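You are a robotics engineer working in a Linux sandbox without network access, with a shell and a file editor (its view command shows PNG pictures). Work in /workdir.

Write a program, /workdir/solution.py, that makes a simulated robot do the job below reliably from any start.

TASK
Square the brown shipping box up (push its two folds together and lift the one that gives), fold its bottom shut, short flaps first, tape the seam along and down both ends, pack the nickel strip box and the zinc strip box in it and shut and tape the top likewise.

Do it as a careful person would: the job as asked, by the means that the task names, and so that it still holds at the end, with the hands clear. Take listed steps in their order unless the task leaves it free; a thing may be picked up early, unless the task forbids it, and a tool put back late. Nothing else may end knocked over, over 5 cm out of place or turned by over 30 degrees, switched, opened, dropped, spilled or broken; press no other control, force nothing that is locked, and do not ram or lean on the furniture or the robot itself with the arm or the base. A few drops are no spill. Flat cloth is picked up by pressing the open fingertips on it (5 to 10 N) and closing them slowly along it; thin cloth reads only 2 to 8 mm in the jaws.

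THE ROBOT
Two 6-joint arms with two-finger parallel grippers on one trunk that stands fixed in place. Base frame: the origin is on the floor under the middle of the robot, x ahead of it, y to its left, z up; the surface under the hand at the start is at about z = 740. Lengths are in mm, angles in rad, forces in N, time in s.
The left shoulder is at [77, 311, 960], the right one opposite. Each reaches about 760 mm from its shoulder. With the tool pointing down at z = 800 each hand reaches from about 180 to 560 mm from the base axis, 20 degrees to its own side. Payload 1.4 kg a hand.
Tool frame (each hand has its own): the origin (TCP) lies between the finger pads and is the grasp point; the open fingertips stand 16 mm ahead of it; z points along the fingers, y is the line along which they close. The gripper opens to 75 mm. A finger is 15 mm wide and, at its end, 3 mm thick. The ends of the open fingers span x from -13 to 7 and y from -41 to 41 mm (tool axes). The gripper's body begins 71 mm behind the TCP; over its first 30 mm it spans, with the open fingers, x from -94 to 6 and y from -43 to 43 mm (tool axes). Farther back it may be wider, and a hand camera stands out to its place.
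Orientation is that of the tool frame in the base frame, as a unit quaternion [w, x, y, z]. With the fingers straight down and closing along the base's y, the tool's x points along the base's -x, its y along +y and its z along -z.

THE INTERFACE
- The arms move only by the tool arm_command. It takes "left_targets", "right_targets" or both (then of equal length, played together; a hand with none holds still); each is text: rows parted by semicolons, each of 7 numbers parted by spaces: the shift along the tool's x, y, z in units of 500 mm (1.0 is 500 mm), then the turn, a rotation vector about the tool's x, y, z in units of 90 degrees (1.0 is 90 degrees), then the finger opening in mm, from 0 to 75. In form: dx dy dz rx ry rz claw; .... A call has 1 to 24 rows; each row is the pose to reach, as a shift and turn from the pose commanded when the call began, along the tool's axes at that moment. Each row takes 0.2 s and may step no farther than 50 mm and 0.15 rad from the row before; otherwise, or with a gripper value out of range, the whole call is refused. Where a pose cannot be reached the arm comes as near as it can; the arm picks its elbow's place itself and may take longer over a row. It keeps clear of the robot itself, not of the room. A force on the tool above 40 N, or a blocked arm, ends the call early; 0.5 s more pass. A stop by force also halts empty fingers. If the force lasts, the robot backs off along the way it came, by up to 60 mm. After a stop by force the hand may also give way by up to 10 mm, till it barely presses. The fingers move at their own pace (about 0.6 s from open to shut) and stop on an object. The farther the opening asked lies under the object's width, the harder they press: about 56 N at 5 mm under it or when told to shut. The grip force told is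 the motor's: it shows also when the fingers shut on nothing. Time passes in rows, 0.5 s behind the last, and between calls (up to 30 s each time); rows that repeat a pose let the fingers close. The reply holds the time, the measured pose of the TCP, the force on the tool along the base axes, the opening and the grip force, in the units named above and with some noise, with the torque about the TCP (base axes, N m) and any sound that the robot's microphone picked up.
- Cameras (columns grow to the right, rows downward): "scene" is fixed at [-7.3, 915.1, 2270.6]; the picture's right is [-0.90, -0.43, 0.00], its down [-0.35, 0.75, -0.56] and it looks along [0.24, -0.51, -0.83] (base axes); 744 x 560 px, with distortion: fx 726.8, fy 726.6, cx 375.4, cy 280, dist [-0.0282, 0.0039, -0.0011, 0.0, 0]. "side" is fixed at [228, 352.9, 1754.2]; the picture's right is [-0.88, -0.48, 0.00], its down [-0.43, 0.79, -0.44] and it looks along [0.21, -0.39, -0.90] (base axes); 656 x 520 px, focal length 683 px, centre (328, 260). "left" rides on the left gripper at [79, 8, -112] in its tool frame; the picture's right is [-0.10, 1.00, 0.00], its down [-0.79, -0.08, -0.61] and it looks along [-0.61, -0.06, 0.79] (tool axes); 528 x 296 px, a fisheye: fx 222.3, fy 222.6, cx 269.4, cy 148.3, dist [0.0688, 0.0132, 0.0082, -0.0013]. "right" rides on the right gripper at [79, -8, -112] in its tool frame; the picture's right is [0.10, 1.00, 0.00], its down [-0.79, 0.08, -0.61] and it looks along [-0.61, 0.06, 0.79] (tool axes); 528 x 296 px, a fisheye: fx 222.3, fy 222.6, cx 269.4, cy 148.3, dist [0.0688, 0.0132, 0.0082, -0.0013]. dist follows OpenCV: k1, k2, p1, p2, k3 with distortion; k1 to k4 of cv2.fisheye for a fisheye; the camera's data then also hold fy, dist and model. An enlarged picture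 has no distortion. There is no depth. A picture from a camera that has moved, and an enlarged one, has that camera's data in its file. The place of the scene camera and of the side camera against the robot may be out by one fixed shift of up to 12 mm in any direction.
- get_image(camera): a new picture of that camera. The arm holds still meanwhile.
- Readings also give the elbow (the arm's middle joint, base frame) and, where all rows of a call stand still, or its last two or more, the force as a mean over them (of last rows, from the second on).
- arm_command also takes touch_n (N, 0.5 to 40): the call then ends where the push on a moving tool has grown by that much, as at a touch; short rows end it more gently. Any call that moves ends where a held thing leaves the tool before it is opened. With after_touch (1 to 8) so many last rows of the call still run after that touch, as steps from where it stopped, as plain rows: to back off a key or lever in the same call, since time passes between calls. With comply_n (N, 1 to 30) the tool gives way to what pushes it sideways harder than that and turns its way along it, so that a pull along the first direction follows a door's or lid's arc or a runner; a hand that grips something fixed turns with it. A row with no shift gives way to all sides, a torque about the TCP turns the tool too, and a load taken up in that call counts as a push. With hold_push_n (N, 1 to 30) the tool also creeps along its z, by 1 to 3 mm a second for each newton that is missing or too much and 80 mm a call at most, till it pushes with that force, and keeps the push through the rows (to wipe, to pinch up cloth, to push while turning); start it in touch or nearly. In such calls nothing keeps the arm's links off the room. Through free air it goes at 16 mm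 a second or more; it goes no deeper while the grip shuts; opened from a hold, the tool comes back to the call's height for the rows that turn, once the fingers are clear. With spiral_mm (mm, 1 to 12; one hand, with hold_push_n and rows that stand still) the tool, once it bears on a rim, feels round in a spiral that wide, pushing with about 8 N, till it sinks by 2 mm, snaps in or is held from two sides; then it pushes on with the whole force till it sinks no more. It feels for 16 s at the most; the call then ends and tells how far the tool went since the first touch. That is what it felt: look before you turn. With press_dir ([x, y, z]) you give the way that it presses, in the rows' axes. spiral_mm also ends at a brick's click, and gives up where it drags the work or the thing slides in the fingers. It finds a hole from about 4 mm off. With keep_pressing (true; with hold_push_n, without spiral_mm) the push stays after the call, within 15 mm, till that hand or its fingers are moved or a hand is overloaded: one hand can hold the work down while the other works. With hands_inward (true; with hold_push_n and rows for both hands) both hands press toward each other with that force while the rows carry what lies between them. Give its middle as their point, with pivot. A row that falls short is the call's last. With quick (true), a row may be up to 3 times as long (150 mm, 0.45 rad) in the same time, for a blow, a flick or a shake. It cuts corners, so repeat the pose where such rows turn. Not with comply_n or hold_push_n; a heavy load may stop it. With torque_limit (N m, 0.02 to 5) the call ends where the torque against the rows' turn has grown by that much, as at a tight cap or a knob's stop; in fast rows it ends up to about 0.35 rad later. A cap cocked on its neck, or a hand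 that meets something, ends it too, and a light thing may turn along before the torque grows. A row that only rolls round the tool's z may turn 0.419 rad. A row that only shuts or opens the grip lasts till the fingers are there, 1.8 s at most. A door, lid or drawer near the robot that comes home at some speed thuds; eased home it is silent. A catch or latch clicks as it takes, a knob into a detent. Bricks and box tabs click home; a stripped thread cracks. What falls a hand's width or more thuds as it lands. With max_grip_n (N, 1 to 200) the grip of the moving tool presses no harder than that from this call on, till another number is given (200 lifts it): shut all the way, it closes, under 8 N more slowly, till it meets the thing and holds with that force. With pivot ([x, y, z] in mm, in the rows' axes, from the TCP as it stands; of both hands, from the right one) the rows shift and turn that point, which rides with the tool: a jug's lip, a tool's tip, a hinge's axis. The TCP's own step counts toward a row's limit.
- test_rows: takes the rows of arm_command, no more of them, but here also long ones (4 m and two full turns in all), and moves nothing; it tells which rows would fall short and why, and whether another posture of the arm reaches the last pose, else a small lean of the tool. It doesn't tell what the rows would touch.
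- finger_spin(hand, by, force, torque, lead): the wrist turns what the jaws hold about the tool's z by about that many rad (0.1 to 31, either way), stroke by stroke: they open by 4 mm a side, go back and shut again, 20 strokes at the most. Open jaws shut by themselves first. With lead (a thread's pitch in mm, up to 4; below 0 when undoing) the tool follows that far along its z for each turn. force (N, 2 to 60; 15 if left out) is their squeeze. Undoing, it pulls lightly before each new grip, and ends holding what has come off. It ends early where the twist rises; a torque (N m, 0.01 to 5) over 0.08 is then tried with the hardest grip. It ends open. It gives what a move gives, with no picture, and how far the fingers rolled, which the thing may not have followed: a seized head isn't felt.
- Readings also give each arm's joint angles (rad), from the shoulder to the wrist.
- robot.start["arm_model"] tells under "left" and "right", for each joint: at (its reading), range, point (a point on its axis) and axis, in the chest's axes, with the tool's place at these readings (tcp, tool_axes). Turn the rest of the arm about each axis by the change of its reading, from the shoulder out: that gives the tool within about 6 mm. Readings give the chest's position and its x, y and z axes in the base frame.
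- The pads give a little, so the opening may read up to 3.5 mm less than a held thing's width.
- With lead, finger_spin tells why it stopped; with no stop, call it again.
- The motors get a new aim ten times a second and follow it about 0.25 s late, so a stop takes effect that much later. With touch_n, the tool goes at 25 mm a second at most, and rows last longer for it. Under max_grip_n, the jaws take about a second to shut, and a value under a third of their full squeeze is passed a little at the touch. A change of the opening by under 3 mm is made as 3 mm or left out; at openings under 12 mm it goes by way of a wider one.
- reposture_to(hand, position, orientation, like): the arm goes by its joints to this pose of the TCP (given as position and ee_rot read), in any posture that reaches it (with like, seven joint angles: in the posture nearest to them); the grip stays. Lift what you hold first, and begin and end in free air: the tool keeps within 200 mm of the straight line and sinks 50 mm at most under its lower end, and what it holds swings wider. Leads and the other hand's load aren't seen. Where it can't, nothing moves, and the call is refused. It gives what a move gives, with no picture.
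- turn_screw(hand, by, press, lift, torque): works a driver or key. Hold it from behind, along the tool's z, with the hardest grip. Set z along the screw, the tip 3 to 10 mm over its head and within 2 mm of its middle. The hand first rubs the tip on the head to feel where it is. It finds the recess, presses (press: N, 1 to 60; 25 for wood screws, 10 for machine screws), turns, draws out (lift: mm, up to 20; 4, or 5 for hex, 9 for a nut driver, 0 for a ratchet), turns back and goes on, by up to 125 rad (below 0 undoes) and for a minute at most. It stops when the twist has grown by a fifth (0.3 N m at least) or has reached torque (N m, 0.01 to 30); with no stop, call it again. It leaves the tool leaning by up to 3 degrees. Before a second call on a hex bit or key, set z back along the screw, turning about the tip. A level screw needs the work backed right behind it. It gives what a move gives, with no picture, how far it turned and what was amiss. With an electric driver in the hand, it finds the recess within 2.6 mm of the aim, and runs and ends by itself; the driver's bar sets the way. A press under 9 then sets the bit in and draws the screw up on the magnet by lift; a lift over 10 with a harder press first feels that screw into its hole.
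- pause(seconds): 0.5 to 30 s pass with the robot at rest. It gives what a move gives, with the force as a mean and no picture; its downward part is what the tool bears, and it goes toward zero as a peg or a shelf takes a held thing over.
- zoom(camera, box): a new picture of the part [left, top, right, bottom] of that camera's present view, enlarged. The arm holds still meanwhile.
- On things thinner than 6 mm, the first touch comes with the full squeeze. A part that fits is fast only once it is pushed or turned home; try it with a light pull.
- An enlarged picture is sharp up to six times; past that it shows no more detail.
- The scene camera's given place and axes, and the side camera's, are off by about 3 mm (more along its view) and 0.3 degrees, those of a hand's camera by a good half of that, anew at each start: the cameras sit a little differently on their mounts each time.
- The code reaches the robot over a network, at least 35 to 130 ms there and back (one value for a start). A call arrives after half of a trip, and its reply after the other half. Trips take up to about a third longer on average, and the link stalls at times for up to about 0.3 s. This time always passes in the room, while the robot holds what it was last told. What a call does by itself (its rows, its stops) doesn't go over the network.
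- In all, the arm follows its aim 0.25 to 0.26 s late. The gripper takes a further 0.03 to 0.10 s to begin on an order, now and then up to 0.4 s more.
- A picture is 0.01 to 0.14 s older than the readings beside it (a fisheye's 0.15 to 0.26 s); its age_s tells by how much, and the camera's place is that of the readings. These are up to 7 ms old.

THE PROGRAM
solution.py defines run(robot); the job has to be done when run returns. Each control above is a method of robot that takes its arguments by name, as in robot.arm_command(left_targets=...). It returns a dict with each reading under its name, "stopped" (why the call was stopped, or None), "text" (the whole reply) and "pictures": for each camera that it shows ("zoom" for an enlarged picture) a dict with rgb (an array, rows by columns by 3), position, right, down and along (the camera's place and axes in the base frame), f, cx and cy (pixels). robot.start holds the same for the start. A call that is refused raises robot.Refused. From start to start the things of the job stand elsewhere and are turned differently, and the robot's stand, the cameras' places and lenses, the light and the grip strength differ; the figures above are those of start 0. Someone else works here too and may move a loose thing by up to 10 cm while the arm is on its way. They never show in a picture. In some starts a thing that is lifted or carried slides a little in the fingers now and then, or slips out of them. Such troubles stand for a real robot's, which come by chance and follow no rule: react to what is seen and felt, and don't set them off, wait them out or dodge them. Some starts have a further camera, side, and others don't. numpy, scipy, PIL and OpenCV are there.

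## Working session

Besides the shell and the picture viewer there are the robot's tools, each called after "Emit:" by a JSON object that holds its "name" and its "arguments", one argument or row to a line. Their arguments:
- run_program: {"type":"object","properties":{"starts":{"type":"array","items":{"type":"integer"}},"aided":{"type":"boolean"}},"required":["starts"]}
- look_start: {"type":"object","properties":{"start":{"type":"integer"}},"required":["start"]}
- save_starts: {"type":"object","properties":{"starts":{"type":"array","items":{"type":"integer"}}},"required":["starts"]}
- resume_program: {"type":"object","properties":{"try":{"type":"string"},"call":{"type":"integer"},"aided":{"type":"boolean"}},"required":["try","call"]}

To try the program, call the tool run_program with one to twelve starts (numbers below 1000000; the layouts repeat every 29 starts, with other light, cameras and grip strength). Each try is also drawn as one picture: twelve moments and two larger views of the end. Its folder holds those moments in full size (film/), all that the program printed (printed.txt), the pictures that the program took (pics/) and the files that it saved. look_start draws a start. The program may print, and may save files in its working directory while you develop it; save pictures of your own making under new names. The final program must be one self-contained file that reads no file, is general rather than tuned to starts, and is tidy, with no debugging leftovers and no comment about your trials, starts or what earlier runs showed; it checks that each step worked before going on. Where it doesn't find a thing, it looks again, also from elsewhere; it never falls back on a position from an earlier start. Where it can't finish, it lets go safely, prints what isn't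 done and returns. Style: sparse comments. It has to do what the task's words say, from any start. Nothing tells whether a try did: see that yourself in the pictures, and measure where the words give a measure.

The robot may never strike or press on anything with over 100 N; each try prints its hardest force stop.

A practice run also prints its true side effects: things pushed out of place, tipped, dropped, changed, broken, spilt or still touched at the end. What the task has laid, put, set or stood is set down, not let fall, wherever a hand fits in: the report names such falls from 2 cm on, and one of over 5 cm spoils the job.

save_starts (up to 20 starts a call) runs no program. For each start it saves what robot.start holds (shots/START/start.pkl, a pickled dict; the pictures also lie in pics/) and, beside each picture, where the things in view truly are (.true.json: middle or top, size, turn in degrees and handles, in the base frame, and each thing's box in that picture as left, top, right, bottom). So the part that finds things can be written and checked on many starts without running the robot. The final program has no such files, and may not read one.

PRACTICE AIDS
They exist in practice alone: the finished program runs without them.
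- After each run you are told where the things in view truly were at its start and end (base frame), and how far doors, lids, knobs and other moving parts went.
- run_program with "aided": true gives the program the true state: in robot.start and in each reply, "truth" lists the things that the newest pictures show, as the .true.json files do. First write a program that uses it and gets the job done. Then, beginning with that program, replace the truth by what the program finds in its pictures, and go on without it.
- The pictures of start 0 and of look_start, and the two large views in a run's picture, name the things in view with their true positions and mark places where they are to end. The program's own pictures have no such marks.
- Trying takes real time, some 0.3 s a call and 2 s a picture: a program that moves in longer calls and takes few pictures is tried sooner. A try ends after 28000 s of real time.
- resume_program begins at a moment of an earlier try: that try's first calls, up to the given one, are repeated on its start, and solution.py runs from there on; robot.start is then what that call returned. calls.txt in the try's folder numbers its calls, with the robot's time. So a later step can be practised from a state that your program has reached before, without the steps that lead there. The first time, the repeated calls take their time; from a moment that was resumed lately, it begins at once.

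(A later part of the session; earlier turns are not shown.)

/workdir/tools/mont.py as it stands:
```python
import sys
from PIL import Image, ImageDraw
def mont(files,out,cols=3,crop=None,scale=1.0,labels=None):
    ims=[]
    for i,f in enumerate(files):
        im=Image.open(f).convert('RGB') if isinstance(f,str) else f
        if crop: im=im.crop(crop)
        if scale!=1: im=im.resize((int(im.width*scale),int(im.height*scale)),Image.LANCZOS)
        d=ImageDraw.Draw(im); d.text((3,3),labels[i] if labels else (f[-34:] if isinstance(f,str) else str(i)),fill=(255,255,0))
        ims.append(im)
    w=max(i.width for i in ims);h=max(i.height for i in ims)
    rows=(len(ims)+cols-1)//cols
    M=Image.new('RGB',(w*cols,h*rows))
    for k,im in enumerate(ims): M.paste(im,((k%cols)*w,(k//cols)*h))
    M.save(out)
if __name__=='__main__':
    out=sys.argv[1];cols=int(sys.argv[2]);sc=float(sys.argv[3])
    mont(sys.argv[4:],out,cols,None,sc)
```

View /workdir/view/a.png

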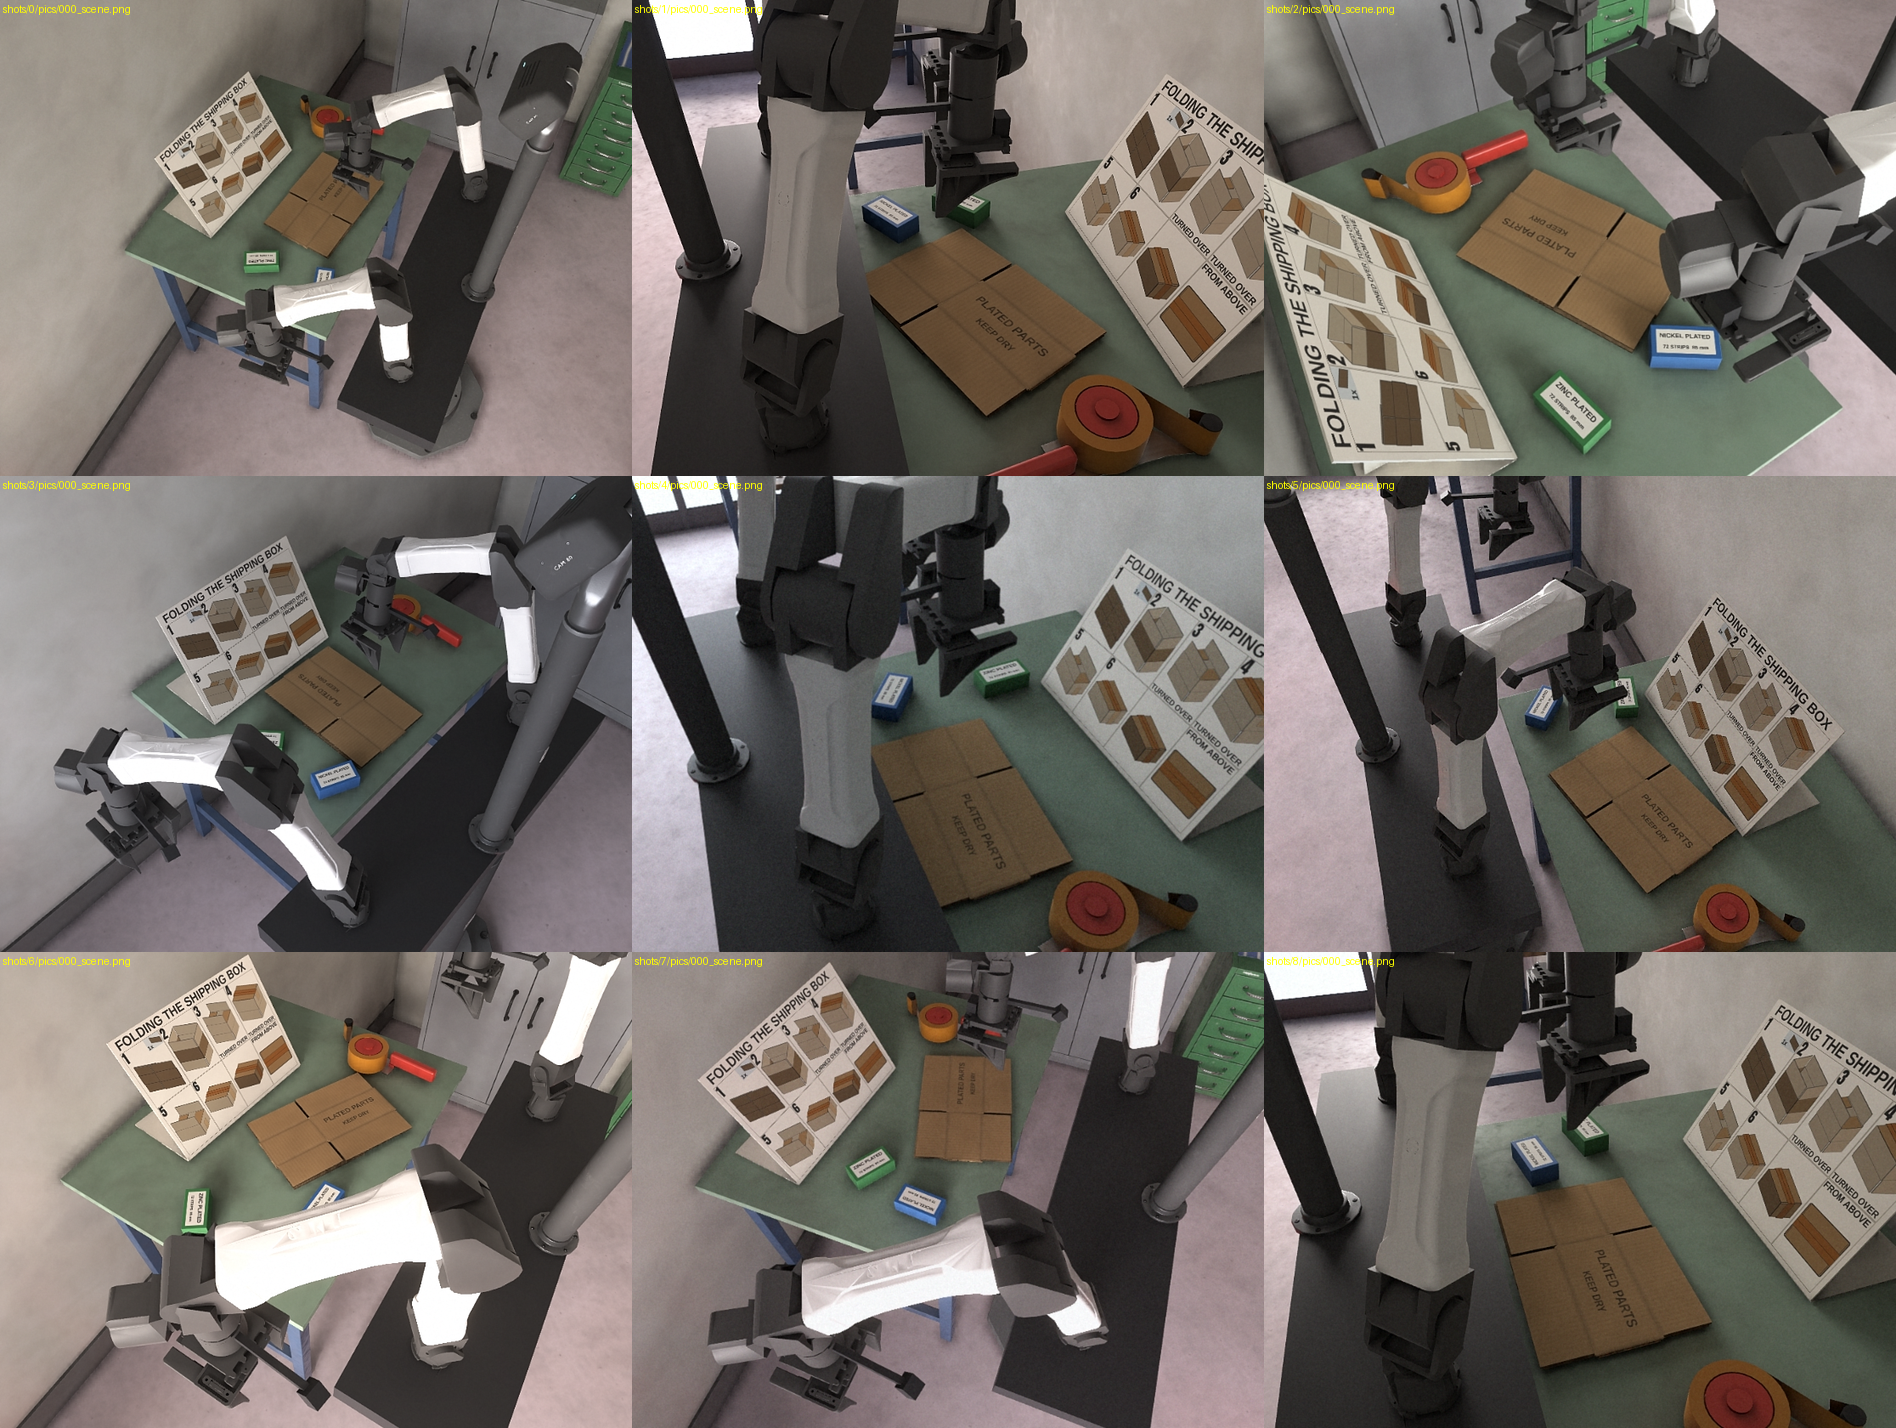

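```bash
cd /workdir; python3 - <<'E'
import json,os,glob
for s in range(40):
    th={}
    for f in glob.glob(f'shots/{s}/pics/*.true.json'):
        for t in json.load(open(f))['things']: th[t['name']]=t
    for k in ('red tape gun','box leaflet'):
        if k in th: print(s,{a:b for a,b in th[k].items() if a not in('box','name')})
    for k in th:
        if not k.startswith('brown') and 'strip' not in k and k not in ('red tape gun','box leaflet'): print(s,th[k])
for s in range(40):
    a=json.load(open(f'shots/{s}/pics/000_scene.json'));b=json.load(open(f'shots/{s}/pics/000_side.json'))
    print(s,a['position'],a['f'],b['position'],b['f'])
E
python3 tools/mont.py view/a.png 3 0.95 shots/{0,1,2,3,4,5,6,7,8}/pics/000_side.png
```

```text
1 {'centre': [375.0, -344.0, 769.0], 'size': [307.0, 125.0, 58.0], 'yaw': 6.0, 'tilt': 0, 'foot_top_z': [740.0, 798.0], 'handles': [[284.0, -371.0, 769.0]]}
2 {'centre': [519.0, -381.0, 769.0], 'size': [307.0, 125.0, 58.0], 'yaw': 0.0, 'tilt': 0, 'foot_top_z': [740.0, 798.0], 'handles': [[425.0, -398.0, 769.0]]}
2 {'centre': [746.0, -85.0, 873.0], 'size': [420.0, 193.0, 265.0], 'yaw': -90.0, 'tilt': 0, 'foot_top_z': [740.0, 1005.0]}
3 {'centre': [496.0, -489.0, 769.0], 'size': [307.0, 125.0, 58.0], 'yaw': -3.0, 'tilt': 0, 'foot_top_z': [740.0, 798.0], 'handles': [[401.0, -501.0, 769.0]]}
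3 {'centre': [733.0, -82.0, 873.0], 'size': [420.0, 193.0, 265.0], 'yaw': -90.0, 'tilt': 0, 'foot_top_z': [740.0, 1005.0]}
4 {'centre': [322.0, -404.0, 769.0], 'size': [307.0, 125.0, 58.0], 'yaw': 9.0, 'tilt': 0, 'foot_top_z': [740.0, 798.0], 'handles': [[232.0, -435.0, 769.0]]}
5 {'centre': [673.0, -155.0, 873.0], 'size': [420.0, 193.0, 265.0], 'yaw': -85.0, 'tilt': 0, 'foot_top_z': [740.0, 1005.0]}
6 {'centre': [484.0, -377.0, 769.0], 'size': [307.0, 125.0, 58.0], 'yaw': -5.0, 'tilt': 0, 'foot_top_z': [740.0, 798.0], 'handles': [[389.0, -386.0, 769.0]]}
7 {'centre': [561.0, -448.0, 769.0], 'size': [307.0, 125.0, 58.0], 'yaw': 2.0, 'tilt': 0, 'foot_top_z': [740.0, 798.0], 'handles': [[468.0, -469.0, 769.0]]}
8 {'centre': [664.0, -35.0, 873.0], 'size': [420.0, 193.0, 265.0], 'yaw': -90.0, 'tilt': 0, 'foot_top_z': [740.0, 1005.0]}
9 {'centre': [468.0, -417.0, 769.0], 'size': [307.0, 125.0, 58.0], 'yaw': 7.0, 'tilt': 0, 'foot_top_z': [740.0, 798.0], 'handles': [[377.0, -445.0, 769.0]]}
10 {'centre': [439.0, -438.0, 769.0], 'size': [307.0, 125.0, 58.0], 'yaw': 5.0, 'tilt': 0, 'foot_top_z': [740.0, 798.0], 'handles': [[347.0, -463.0, 769.0]]}
11 {'centre': [463.0, -534.0, 769.0], 'size': [307.0, 125.0, 58.0], 'yaw': 8.0, 'tilt': 0, 'foot_top_z': [740.0, 798.0], 'handles': [[373.0, -565.0, 769.0]]}
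12 {'centre': [389.0, -388.0, 769.0], 'size': [307.0, 125.0, 58.0], 'yaw': 5.0, 'tilt': 0, 'foot_top_z': [740.0, 798.0], 'handles': [[297.0, -413.0, 769.0]]}
12 {'centre': [714.0, -35.0, 873.0], 'size': [420.0, 193.0, 265.0], 'yaw': -90.0, 'tilt': 0, 'foot_top_z': [740.0, 1005.0]}
13 {'centre': [439.0, -438.0, 769.0], 'size': [307.0, 125.0, 58.0], 'yaw': 5.0, 'tilt': 0, 'foot_top_z': [740.0, 798.0], 'handles': [[347.0, -463.0, 769.0]]}
14 {'centre': [492.0, -480.0, 769.0], 'size': [307.0, 125.0, 58.0], 'yaw': -4.0, 'tilt': 0, 'foot_top_z': [740.0, 798.0], 'handles': [[397.0, -492.0, 769.0]]}
15 {'centre': [681.0, -157.0, 873.0], 'size': [420.0, 193.0, 265.0], 'yaw': -105.0, 'tilt': 0, 'foot_top_z': [740.0, 1005.0]}
16 {'centre': [502.0, -562.0, 769.0], 'size': [307.0, 125.0, 58.0], 'yaw': -2.0, 'tilt': 0, 'foot_top_z': [740.0, 798.0], 'handles': [[408.0, -576.0, 769.0]]}
16 {'centre': [743.0, -175.0, 873.0], 'size': [420.0, 193.0, 265.0], 'yaw': -92.0, 'tilt': 0, 'foot_top_z': [740.0, 1005.0]}
18 {'centre': [402.0, -439.0, 769.0], 'size': [307.0, 125.0, 58.0], 'yaw': 8.0, 'tilt': 0, 'foot_top_z': [740.0, 798.0], 'handles': [[312.0, -469.0, 769.0]]}
19 {'centre': [419.0, -429.0, 769.0], 'size': [307.0, 125.0, 58.0], 'yaw': 10.0, 'tilt': 0, 'foot_top_z': [740.0, 798.0], 'handles': [[330.0, -462.0, 769.0]]}
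19 {'centre': [625.0, -102.0, 873.0], 'size': [420.0, 193.0, 265.0], 'yaw': -82.0, 'tilt': 0, 'foot_top_z': [740.0, 1005.0]}
20 {'centre': [447.0, -494.0, 769.0], 'size': [307.0, 125.0, 58.0], 'yaw': -4.0, 'tilt': 0, 'foot_top_z': [740.0, 798.0], 'handles': [[353.0, -504.0, 769.0]]}
21 {'centre': [473.0, -406.0, 769.0], 'size': [307.0, 125.0, 58.0], 'yaw': 3.0, 'tilt': 0, 'foot_top_z': [740.0, 798.0], 'handles': [[381.0, -429.0, 769.0]]}
22 {'centre': [557.0, -452.0, 769.0], 'size': [307.0, 125.0, 58.0], 'yaw': -7.0, 'tilt': 0, 'foot_top_z': [740.0, 798.0], 'handles': [[462.0, -457.0, 769.0]]}
23 {'centre': [716.0, -7.0, 873.0], 'size': [420.0, 193.0, 265.0], 'yaw': -91.0, 'tilt': 0, 'foot_top_z': [740.0, 1005.0]}
25 {'centre': [759.0, -158.0, 873.0], 'size': [420.0, 193.0, 265.0], 'yaw': -95.0, 'tilt': 0, 'foot_top_z': [740.0, 1005.0]}
26 {'centre': [389.0, -488.0, 769.0], 'size': [307.0, 125.0, 58.0], 'yaw': 5.0, 'tilt': 0, 'foot_top_z': [740.0, 798.0], 'handles': [[297.0, -513.0, 769.0]]}
27 {'centre': [476.0, -471.0, 769.0], 'size': [307.0, 125.0, 58.0], 'yaw': 2.0, 'tilt': 0, 'foot_top_z': [740.0, 798.0], 'handles': [[383.0, -492.0, 769.0]]}
27 {'centre': [701.0, -61.0, 873.0], 'size': [420.0, 193.0, 265.0], 'yaw': -89.0, 'tilt': 0, 'foot_top_z': [740.0, 1005.0]}
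28 {'centre': [451.0, -449.0, 769.0], 'size': [307.0, 125.0, 58.0], 'yaw': 9.0, 'tilt': 0, 'foot_top_z': [740.0, 798.0], 'handles': [[361.0, -480.0, 769.0]]}
28 {'centre': [747.0, -213.0, 873.0], 'size': [420.0, 193.0, 265.0], 'yaw': -92.0, 'tilt': 0, 'foot_top_z': [740.0, 1005.0]}
29 {'centre': [563.0, -471.0, 769.0], 'size': [307.0, 125.0, 58.0], 'yaw': 6.0, 'tilt': 0, 'foot_top_z': [740.0, 798.0], 'handles': [[472.0, -498.0, 769.0]]}
30 {'centre': [375.0, -344.0, 769.0], 'size': [307.0, 125.0, 58.0], 'yaw': 6.0, 'tilt': 0, 'foot_top_z': [740.0, 798.0], 'handles': [[284.0, -371.0, 769.0]]}
31 {'centre': [519.0, -381.0, 769.0], 'size': [307.0, 125.0, 58.0], 'yaw': 0.0, 'tilt': 0, 'foot_top_z': [740.0, 798.0], 'handles': [[426.0, -398.0, 769.0]]}
31 {'centre': [746.0, -85.0, 873.0], 'size': [420.0, 193.0, 265.0], 'yaw': -90.0, 'tilt': 0, 'foot_top_z': [740.0, 1005.0]}
32 {'centre': [496.0, -489.0, 769.0], 'size': [307.0, 125.0, 58.0], 'yaw': -3.0, 'tilt': 0, 'foot_top_z': [740.0, 798.0], 'handles': [[401.0, -501.0, 769.0]]}
32 {'centre': [733.0, -82.0, 873.0], 'size': [420.0, 193.0, 265.0], 'yaw': -90.0, 'tilt': 0, 'foot_top_z': [740.0, 1005.0]}
33 {'centre': [657.0, -122.0, 873.0], 'size': [420.0, 193.0, 265.0], 'yaw': -90.0, 'tilt': 0, 'foot_top_z': [740.0, 1005.0]}
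34 {'centre': [673.0, -155.0, 873.0], 'size': [420.0, 193.0, 265.0], 'yaw': -85.0, 'tilt': 0, 'foot_top_z': [740.0, 1005.0]}
35 {'centre': [484.0, -377.0, 769.0], 'size': [307.0, 125.0, 58.0], 'yaw': -5.0, 'tilt': 0, 'foot_top_z': [740.0, 798.0], 'handles': [[389.0, -386.0, 769.0]]}
36 {'centre': [561.0, -448.0, 769.0], 'size': [307.0, 125.0, 58.0], 'yaw': 2.0, 'tilt': 0, 'foot_top_z': [740.0, 798.0], 'handles': [[468.0, -469.0, 769.0]]}
37 {'centre': [339.0, -388.0, 769.0], 'size': [307.0, 125.0, 58.0], 'yaw': 5.0, 'tilt': 0, 'foot_top_z': [740.0, 798.0], 'handles': [[247.0, -413.0, 769.0]]}
38 {'centre': [468.0, -417.0, 769.0], 'size': [307.0, 125.0, 58.0], 'yaw': 7.0, 'tilt': 0, 'foot_top_z': [740.0, 798.0], 'handles': [[377.0, -445.0, 769.0]]}
38 {'centre': [706.0, -36.0, 873.0], 'size': [420.0, 193.0, 265.0], 'yaw': -89.0, 'tilt': 0, 'foot_top_z': [740.0, 1005.0]}
39 {'centre': [439.0, -438.0, 769.0], 'size': [307.0, 125.0, 58.0], 'yaw': 5.0, 'tilt': 0, 'foot_top_z': [740.0, 798.0], 'handles': [[347.0, -463.0, 769.0]]}
0 [-7.3, 915.1, 2270.6] 726.8 [228.0, 352.9, 1754.2] 682.6
1 [133.4, -679.0, 1369.2] 665.8 [175.6, 158.5, 1704.3] 504.8
2 [690.5, 355.7, 1502.7] 649.4 [191.7, 66.0, 1674.3] 517.5
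3 [-195.7, 664.8, 1932.5] 726.8 [-111.1, 56.3, 2107.8] 714.3
4 [55.2, -634.8, 1446.9] 645.1 [-31.5, 214.0, 2018.0] 714.3
5 [87.5, -838.2, 1844.4] 726.8 [521.9, 130.1, 1803.8] 714.3
6 [107.0, 574.6, 1602.3] 549.0 [154.8, -21.5, 1810.9] 496.4
7 [184.5, 558.1, 1642.4] 543.6 [7.1, 182.8, 2105.5] 714.3
8 [117.7, -637.2, 1352.8] 655.7 [-10.2, 196.6, 2021.5] 714.3
9 [-98.4, 498.2, 1603.3] 726.8 [116.6, -154.0, 1812.6] 676.2
10 [103.3, -452.4, 1689.6] 526.2 [214.2, 144.8, 1848.2] 626.9
11 [-131.0, 409.2, 1535.9] 653.1 [-51.3, 182.1, 2085.9] 714.3
12 [177.8, 760.9, 1310.5] 685.2 [80.1, 9.3, 2067.5] 714.3
13 [567.0, -698.9, 1474.7] 673.7 [-263.0, -1014.4, 1307.6] 714.3
14 [53.3, -882.4, 1750.6] 726.8 [38.3, 80.2, 1770.4] 598.6
15 [24.6, -693.4, 1354.7] 718.2 [205.5, 85.4, 1812.1] 610.0
16 [-102.7, -1036.6, 1652.6] 726.8 [102.4, 211.6, 1788.9] 714.3
17 [207.6, -616.2, 1473.7] 591.5 [656.6, 60.3, 1754.6] 624.3
18 [159.3, -671.9, 1382.1] 715.6 [86.3, 215.5, 1670.1] 590.9
19 [-103.3, 471.6, 1649.4] 726.8 [-36.1, -329.0, 2086.1] 714.3
20 [137.9, -624.2, 1540.0] 645.2 [189.5, 317.8, 1820.5] 714.3
21 [760.0, -576.0, 1485.3] 569.8 [258.0, -5.6, 1746.2] 462.9
22 [354.1, -713.8, 1378.4] 663.2 [404.7, 228.1, 1816.1] 714.3
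23 [487.4, -704.5, 1454.4] 646.9 [166.8, 34.5, 1743.6] 518.3
24 [232.2, -616.1, 1553.5] 603.4 [190.0, 252.0, 1800.5] 654.0
25 [-11.7, -897.2, 1584.9] 726.8 [300.1, 27.3, 1692.8] 497.1
26 [-43.9, -855.3, 1675.7] 726.8 [172.2, 36.4, 1797.6] 485.8
27 [161.6, 510.9, 1640.3] 565.1 [-106.5, 105.3, 2078.7] 714.3
28 [82.1, -1086.7, 1576.8] 726.8 [252.5, -131.8, 1744.3] 545.3
29 [253.4, 672.3, 1596.6] 556.8 [75.4, 33.9, 2173.8] 714.3
30 [88.4, -613.6, 1436.3] 641.8 [165.7, -34.7, 1727.6] 585.7
31 [18.3, 544.0, 1610.9] 589.9 [0.3, 154.2, 2107.8] 714.3
32 [-92.3, -923.0, 1525.2] 726.8 [423.7, 96.5, 1818.9] 685.8
33 [-64.2, -880.4, 1667.1] 726.8 [220.9, 28.3, 1734.1] 491.0
34 [120.3, -952.5, 1738.1] 726.8 [80.5, 147.9, 1812.0] 677.8
35 [215.6, 731.5, 1601.0] 726.8 [138.6, 176.3, 1810.7] 626.6
36 [51.7, 988.3, 2245.7] 726.8 [212.1, 304.3, 1772.4] 714.3
37 [37.4, -899.7, 1572.3] 726.8 [124.2, 23.2, 1707.6] 569.9
38 [-18.5, 537.6, 1664.9] 726.8 [33.1, -198.5, 2140.7] 714.3
39 [78.5, -865.0, 1698.6] 726.8 [490.4, -86.9, 2063.6] 695.4
```

View /workdir/view/a.png

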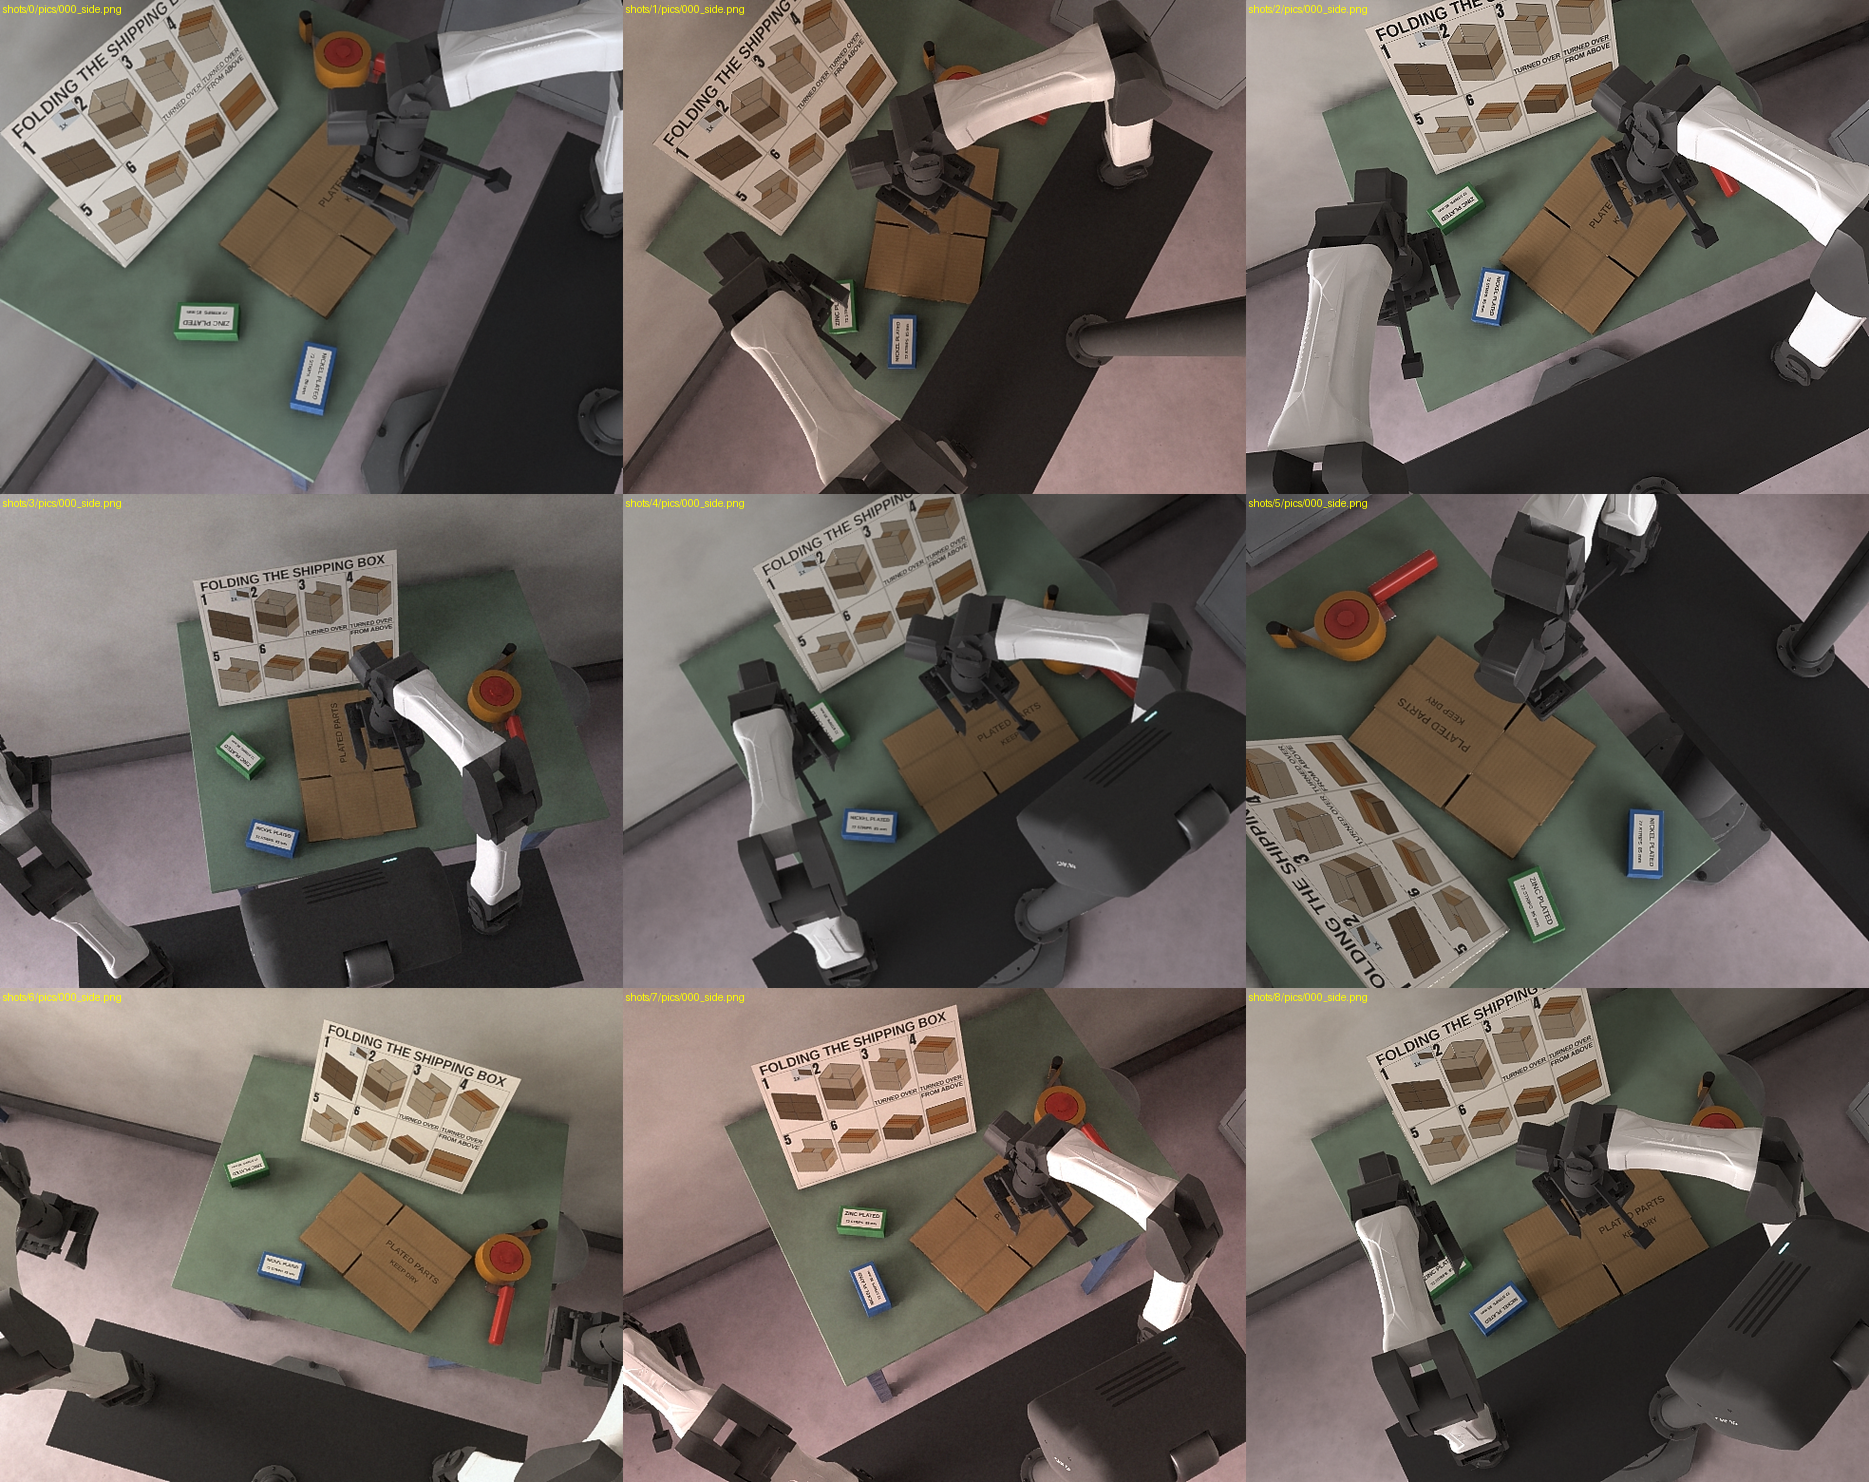

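```bash
cd /workdir; cat > solution.py <<'E'
import numpy as np
def run(robot):
    import os,sys
    print(os.getcwd(), sys.version, [a for a in dir(robot) if not a.startswith('_')])
    print(robot.start.get('truth'))
    r=robot.zoom(camera='side',box=[310,25,530,220])
    print(r.keys()); print(r['text']); print({k:(v.shape if k=='rgb' else v) for k,v in r['pictures']['zoom'].items()})
    robot.zoom(camera='side',box=[320,40,430,130])
    robot.zoom(camera='side',box=[410,60,525,160])
    robot.zoom(camera='side',box=[310,100,420,190])
    robot.zoom(camera='side',box=[390,130,500,220])
    robot.zoom(camera='side',box=[470,230,610,380])
    robot.zoom(camera='side',box=[300,190,520,370])
    robot.zoom(camera='scene',box=[390,60,530,170])
    robot.zoom(camera='scene',box=[280,130,500,290])
    robot.zoom(camera='scene',box=[110,320,400,560])
    robot.zoom(camera='scene',box=[490,0,660,100])
    r=robot.arm_command(left_targets='0 0 0 0 0 0 75')
    print(r.keys()); print(r['text']); print(r['pictures'].keys())
    r=robot.test_rows(left_targets='0 0 1 0 0 0 75')
    print(r)
E
```

```text
(no output)
```

Emit:
{"name": "run_program", "arguments": {
  "starts": [6],
  "aided": true
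}}

```text
start 6: the program ran to its end; ended at 2 s after 13 calls; force stops 0; side effects: none; picture: runs/003_start6/film.png
truly, at the start (base frame, mm): brown shipping box middle [519.0, -44.0, 742.0], turned -117.0 degrees; nickel strip box middle [376.0, 110.0, 758.0], turned -90.0 degrees; brown shipping box inside top [484.0, -26.0, 813.0], turned -117.0 degrees; zinc strip box middle [595.0, 261.0, 758.0], turned 125.0 degrees; red tape gun middle [484.0, -377.0, 769.0], turned -5.0 degrees; brown shipping box right bottom flap middle [374.0, -161.0, 744.0], turned to -0.0 degrees (shut 90.0, open 0.0); brown shipping box right wall middle [443.0, -196.0, 744.0], turned to 2.0 degrees (shut 90.0, open 0.0); brown shipping box back bottom flap middle [384.0, -132.0, 751.0], turned to 0.0 degrees (shut 90.0, open 0.0); brown shipping box back wall middle [457.0, -169.0, 751.0], turned to 178.0 degrees (shut 90.0, open 0.0); brown shipping box back top flap middle [529.0, -205.0, 751.0], turned to 0.0 degrees (shut 90.0, open 0.0)
truly, at the end (base frame, mm): brown shipping box middle [519.0, -44.0, 742.0], turned -117.0 degrees; nickel strip box middle [376.0, 110.0, 758.0], turned -90.0 degrees; brown shipping box inside top [484.0, -26.0, 813.0], turned -117.0 degrees; zinc strip box middle [595.0, 261.0, 758.0], turned 125.0 degrees; red tape gun middle [484.0, -377.0, 769.0], turned -5.0 degrees; brown shipping box right bottom flap middle [374.0, -161.0, 744.0], turned to -0.0 degrees (shut 90.0, open 0.0); brown shipping box right wall middle [443.0, -196.0, 744.0], turned to 2.0 degrees (shut 90.0, open 0.0); brown shipping box back bottom flap middle [384.0, -132.0, 751.0], turned to 0.0 degrees (shut 90.0, open 0.0); brown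 shipping box back wall middle [457.0, -169.0, 751.0], turned to 178.0 degrees (shut 90.0, open 0.0); brown shipping box back top flap middle [529.0, -205.0, 751.0], turned to 0.0 degrees (shut 90.0, open 0.0)
truly, parts that move: brown shipping box right bottom flap turns from 90 (shut) to 0 (open) degrees: -0 at the start, -0 to -0 on the way, -0 at the end; brown shipping box right wall turns from 90 (shut) to 0 (open) degrees: 2 at the start, 2 to 2 on the way, 2 at the end; brown shipping box back bottom flap turns from 90 (shut) to 0 (open) degrees: 0 at the start, 0 to 0 on the way, 0 at the end; brown shipping box back wall turns from 90 (shut) to 0 (open) degrees: 178 at the start, 178 to 178 on the way, 178 at the end; brown shipping box back top flap turns from 90 (shut) to 0 (open) degrees: 0 at the start, 0 to 0 on the way, 0 at the end
74, 1.592, -0.658]
left_elbow: [94.1, 327.1, 1222.9]
right_position: [274.5, -440.1, 967.9]
right_ee_rot: [-0.014, 0.005, 1.0, -0.005]
right_force: [-1.1, 0.1, 0.4]
right_mean force: [0.51, -0.35, 0.04]
right_torque: [-0.05, 0.0, 0.01]
right_finger_gap: 75.1
right_grasp_force: 0.1
right_joint angles: [-0.485, 0.105, 0.0, 1.77, 1.29, 1.593, -0.475]
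right_elbow: [101.9, -322.0, 1223.1]
left joints allow a turn about the tool's z of: [1.396, -2.967]
chest position: [0.1, 0.0, 960.0]
chest axes: [[1.0, 0.0, 0.0], [0.0, 1.0, 0.0], [0.0, 0.0, 1.0]]
dict_keys([])
{'stopped': None, 'text': 'every row is in reach', 'every row is in reach': '', 'truth': [{'name': 'brown shipping box', 'centre': [519.0, -44.0, 742.0], 'size': [200.0, 91.0, 4.0], 'yaw': -117.0, 'tilt': 0, 'foot_top_z': [740.0, 743.0]}, {'name': 'nickel strip box', 'centre': [376.0, 110.0, 758.0], 'size': [100.0, 52.0, 36.0], 'yaw': -90.0, 'tilt': 0, 'foot_top_z': [740.0, 776.0]}, {'name': 'brown shipping box inside', 'top': [484.0, -26.0, 813.0], 'size': [188.0, 128.0], 'yaw': -117.0}, {'name': 'zinc strip box', 'centre': [595.0, 261.0, 758.0], 'size': [100.0, 52.0, 36.0], 'yaw': 125.0, 'tilt': 0, 'foot_top_z': [740.0, 776.0]}, {'name': 'red tape gun', 'centre': [484.0, -377.0, 769.0], 'size': [307.0, 125.0, 58.0], 'yaw': -5.0, 'tilt': 0, 'foot_top_z': [740.0, 798.0], 'handles': [[389.0, -386.0, 769.0]]}, {'name': 'brown shipping box right bottom flap', 'centre': [374.0, -161.0, 744.0], 'handles': [[360.0, -129.0, 743.0]], 'moves': 'turns', 'axis': [0.45, 0.89, -0.03], 'pivot': [406.0, -177.0, 744.0], 'now': -0.0, 'shut_open': [90.0, 0.0]}, {'name': 'brown shipping box right wall', 'centre': [443.0, -196.0, 744.0], 'moves': 'turns', 'axis': [-0.89, 0.45, 0.0], 'pivot': [475.0, -133.0, 743.0], 'now': 2.0, 'shut_open': [90.0, 0.0]}, {'name': 'brown shipping box back bottom flap', 'centre': [384.0, -132.0, 751.0], 'handles': [[345.0, -149.0, 751.0]], 'moves': 'turns', 'axis': [-0.45, -0.89, 0.0], 'pivot': [416.0, -148.0, 751.0], 'now': 0.0, 'shut_open': [90.0, 0.0]}, {'name': 'brown shipping box back wall', 'centre': [457.0, -169.0, 751.0], 'moves': 'turns', 'axis':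 [-0.89, 0.45, 0.0], 'pivot': [412.0, -258.0, 749.0], 'now': 178.0, 'shut_open': [90.0, 0.0]}, {'name': 'brown shipping box back top flap', 'centre': [529.0, -205.0, 751.0], 'handles': [[554.0, -217.0, 751.0]], 'moves': 'turns', 'axis': [0.45, 0.89, 0.0], 'pivot': [498.0, -189.0, 751.0], 'now': 0.0, 'shut_open': [90.0, 0.0]}], 'pictures': {}}
```

```bash
cd /workdir; ls -R runs/003_start6; cat runs/003_start6/calls.txt; cut -c1-600 runs/003_start6/printed.txt | head -70; python3 -c "
from PIL import Image;import glob
for f in sorted(glob.glob('runs/003_start6/pics/*.png')): print(f,Image.open(f).size)"
```

```text
runs/003_start6:
calls.txt
film
film.png
pics
printed.txt
solution.py

runs/003_start6/film:
00_0s.png
01_0s.png
02_0s.png
03_0s.png
04_0s.png
05_0s.png
06_2s.png
07_2s.png
08_2s.png
09_2s.png
10_2s.png
11_2s.png

runs/003_start6/pics:
000_left.json
000_left.png
000_right.json
000_right.png
000_scene.json
000_scene.png
000_side.json
000_side.png
001_zoom.json
001_zoom.png
002_zoom.json
002_zoom.png
003_zoom.json
003_zoom.png
004_zoom.json
004_zoom.png
005_zoom.json
005_zoom.png
006_zoom.json
006_zoom.png
007_zoom.json
007_zoom.png
008_zoom.json
008_zoom.png
009_zoom.json
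009_zoom.png
010_zoom.json
010_zoom.png
011_zoom.json
011_zoom.png
1 0.1 s zoom
2 0.1 s zoom
3 0.2 s zoom
4 0.2 s zoom
5 0.3 s zoom
6 0.4 s zoom
7 0.4 s zoom
8 0.5 s zoom
9 0.5 s zoom
10 0.6 s zoom
11 0.7 s zoom
12 1.4 s arm_command
13 1.5 s test_rows
/workdir/runs/003_start6 3.13.15 (main, Aug  5 2026, 12:25:43) [GCC 15.3.0] ['Refused', 'start']
[{'name': 'brown shipping box', 'centre': [519.0, -44.0, 742.0], 'size': [200.0, 91.0, 4.0], 'yaw': -117.0, 'tilt': 0, 'foot_top_z': [740.0, 743.0]}, {'name': 'nickel strip box', 'centre': [376.0, 110.0, 758.0], 'size': [100.0, 52.0, 36.0], 'yaw': -90.0, 'tilt': 0, 'foot_top_z': [740.0, 776.0]}, {'name': 'brown shipping box inside', 'top': [484.0, -26.0, 813.0], 'size': [188.0, 128.0], 'yaw': -117.0}, {'name': 'zinc strip box', 'centre': [595.0, 261.0, 758.0], 'size': [100.0, 52.0, 36.0], 'yaw': 125.0, 'tilt': 0, 'foot_top_z': [740.0, 776.0]}, {'name': 'red tape gun', 'centre': [484.0, -377.0,
dict_keys(['stopped', 'text', '2.67 times; it has an f, cx and cy of its own', 'truth', 'pictures'])
2.67 times; it has an f, cx and cy of its own
{'position': array([ 154.8,  -21.5, 1810.9]), 'right': array([ 0.2519, -0.9678,  0.    ]), 'down': array([-0.9235, -0.2404, -0.2988]), 'along': array([ 0.2892,  0.0753, -0.9543]), 'f': 1323.7, 'cx': 82.7, 'cy': 626.7, 'age_s': 0.028, 'rgb': (520, 656, 3)}
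dict_keys(['stopped', 'text', 't', 'left_position', 'left_ee_rot', 'left_force', 'left_mean force', 'left_torque', 'left_finger_gap', 'left_grasp_force', 'left_joint angles', 'left_elbow', 'right_position', 'right_ee_rot', 'right_force', 'right_mean force', 'right_torque', 'right_finger_gap', 'right_grasp_force', 'right_joint angles', 'right_elbow', "left joints allow a turn about the tool's z of", 'chest position', 'chest axes', 'truth', 'pictures'])
t: 1.4
left_position: [244.9, 484.7, 967.9]
left_ee_rot: [-0.009, -0.005, 1.0, 0.006]
left_force: [-0.6, 0.4, -0.3]
left_mean force: [0.07, -0.36, 0.11]
left_torque: [0.02, -0.02, -0.01]
left_finger_gap: 75.1
left_grasp_force: 0.1
left_joint angles: [-0.668, 0.091, 0.0, 1.782, 1.274, 1.592, -0.658]
left_elbow: [94.1, 327.1, 1222.9]
right_position: [274.5, -440.1, 967.9]
right_ee_rot: [-0.014, 0.005, 1.0, -0.005]
right_force: [-1.1, 0.1, 0.4]
right_mean force: [0.51, -0.35, 0.04]
right_torque: [-0.05, 0.0, 0.01]
right_finger_gap: 75.1
right_grasp_force: 0.1
right_joint angles: [-0.485, 0.105, 0.0, 1.77, 1.29, 1.593, -0.475]
right_elbow: [101.9, -322.0, 1223.1]
left joints allow a turn about the tool's z of: [1.396, -2.967]
chest position: [0.1, 0.0, 960.0]
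chest axes: [[1.0, 0.0, 0.0], [0.0, 1.0, 0.0], [0.0, 0.0, 1.0]]
dict_keys([])
{'stopped': None, 'text': 'every row is in reach', 'every row is in reach': '', 'truth': [{'name': 'brown shipping box', 'centre': [519.0, -44.0, 742.0], 'size': [200.0, 91.0, 4.0], 'yaw': -117.0, 'tilt': 0, 'foot_top_z': [740.0, 743.0]}, {'name': 'nickel strip box', 'centre': [376.0, 110.0, 758.0], 'size': [100.0, 52.0, 36.0], 'yaw': -90.0, 'tilt': 0, 'foot_top_z': [740.0, 776.0]}, {'name': 'brown shipping box inside', 'top': [484.0, -26.0, 813.0], 'size': [188.0, 128.0], 'yaw': -117.0}, {'name': 'zinc strip box', 'centre': [595.0, 261.0, 758.0], 'size': [100.0, 52.0, 36.0], 'yaw': 125.0, 'ti
runs/003_start6/pics/000_left.png (528, 296)
runs/003_start6/pics/000_right.png (528, 296)
runs/003_start6/pics/000_scene.png (744, 560)
runs/003_start6/pics/000_side.png (656, 520)
runs/003_start6/pics/001_zoom.png (656, 520)
runs/003_start6/pics/002_zoom.png (656, 520)
runs/003_start6/pics/003_zoom.png (656, 520)
runs/003_start6/pics/004_zoom.png (656, 520)
runs/003_start6/pics/005_zoom.png (656, 520)
runs/003_start6/pics/006_zoom.png (656, 520)
runs/003_start6/pics/007_zoom.png (656, 520)
runs/003_start6/pics/008_zoom.png (744, 564)
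runs/003_start6/pics/009_zoom.png (744, 564)
runs/003_start6/pics/010_zoom.png (744, 564)
runs/003_start6/pics/011_zoom.png (744, 564)
```

```bash
cd /workdir; python3 tools/mont.py view/a.png 3 1 runs/003_start6/pics/00{1,2,3,4,5,7}_zoom.png;  python3 tools/mont.py view/b.png 3 0.9 runs/003_start6/pics/0{06,08,09,10,11}_zoom.png runs/003_start6/pics/000_right.png
```

```text
(no output)
```

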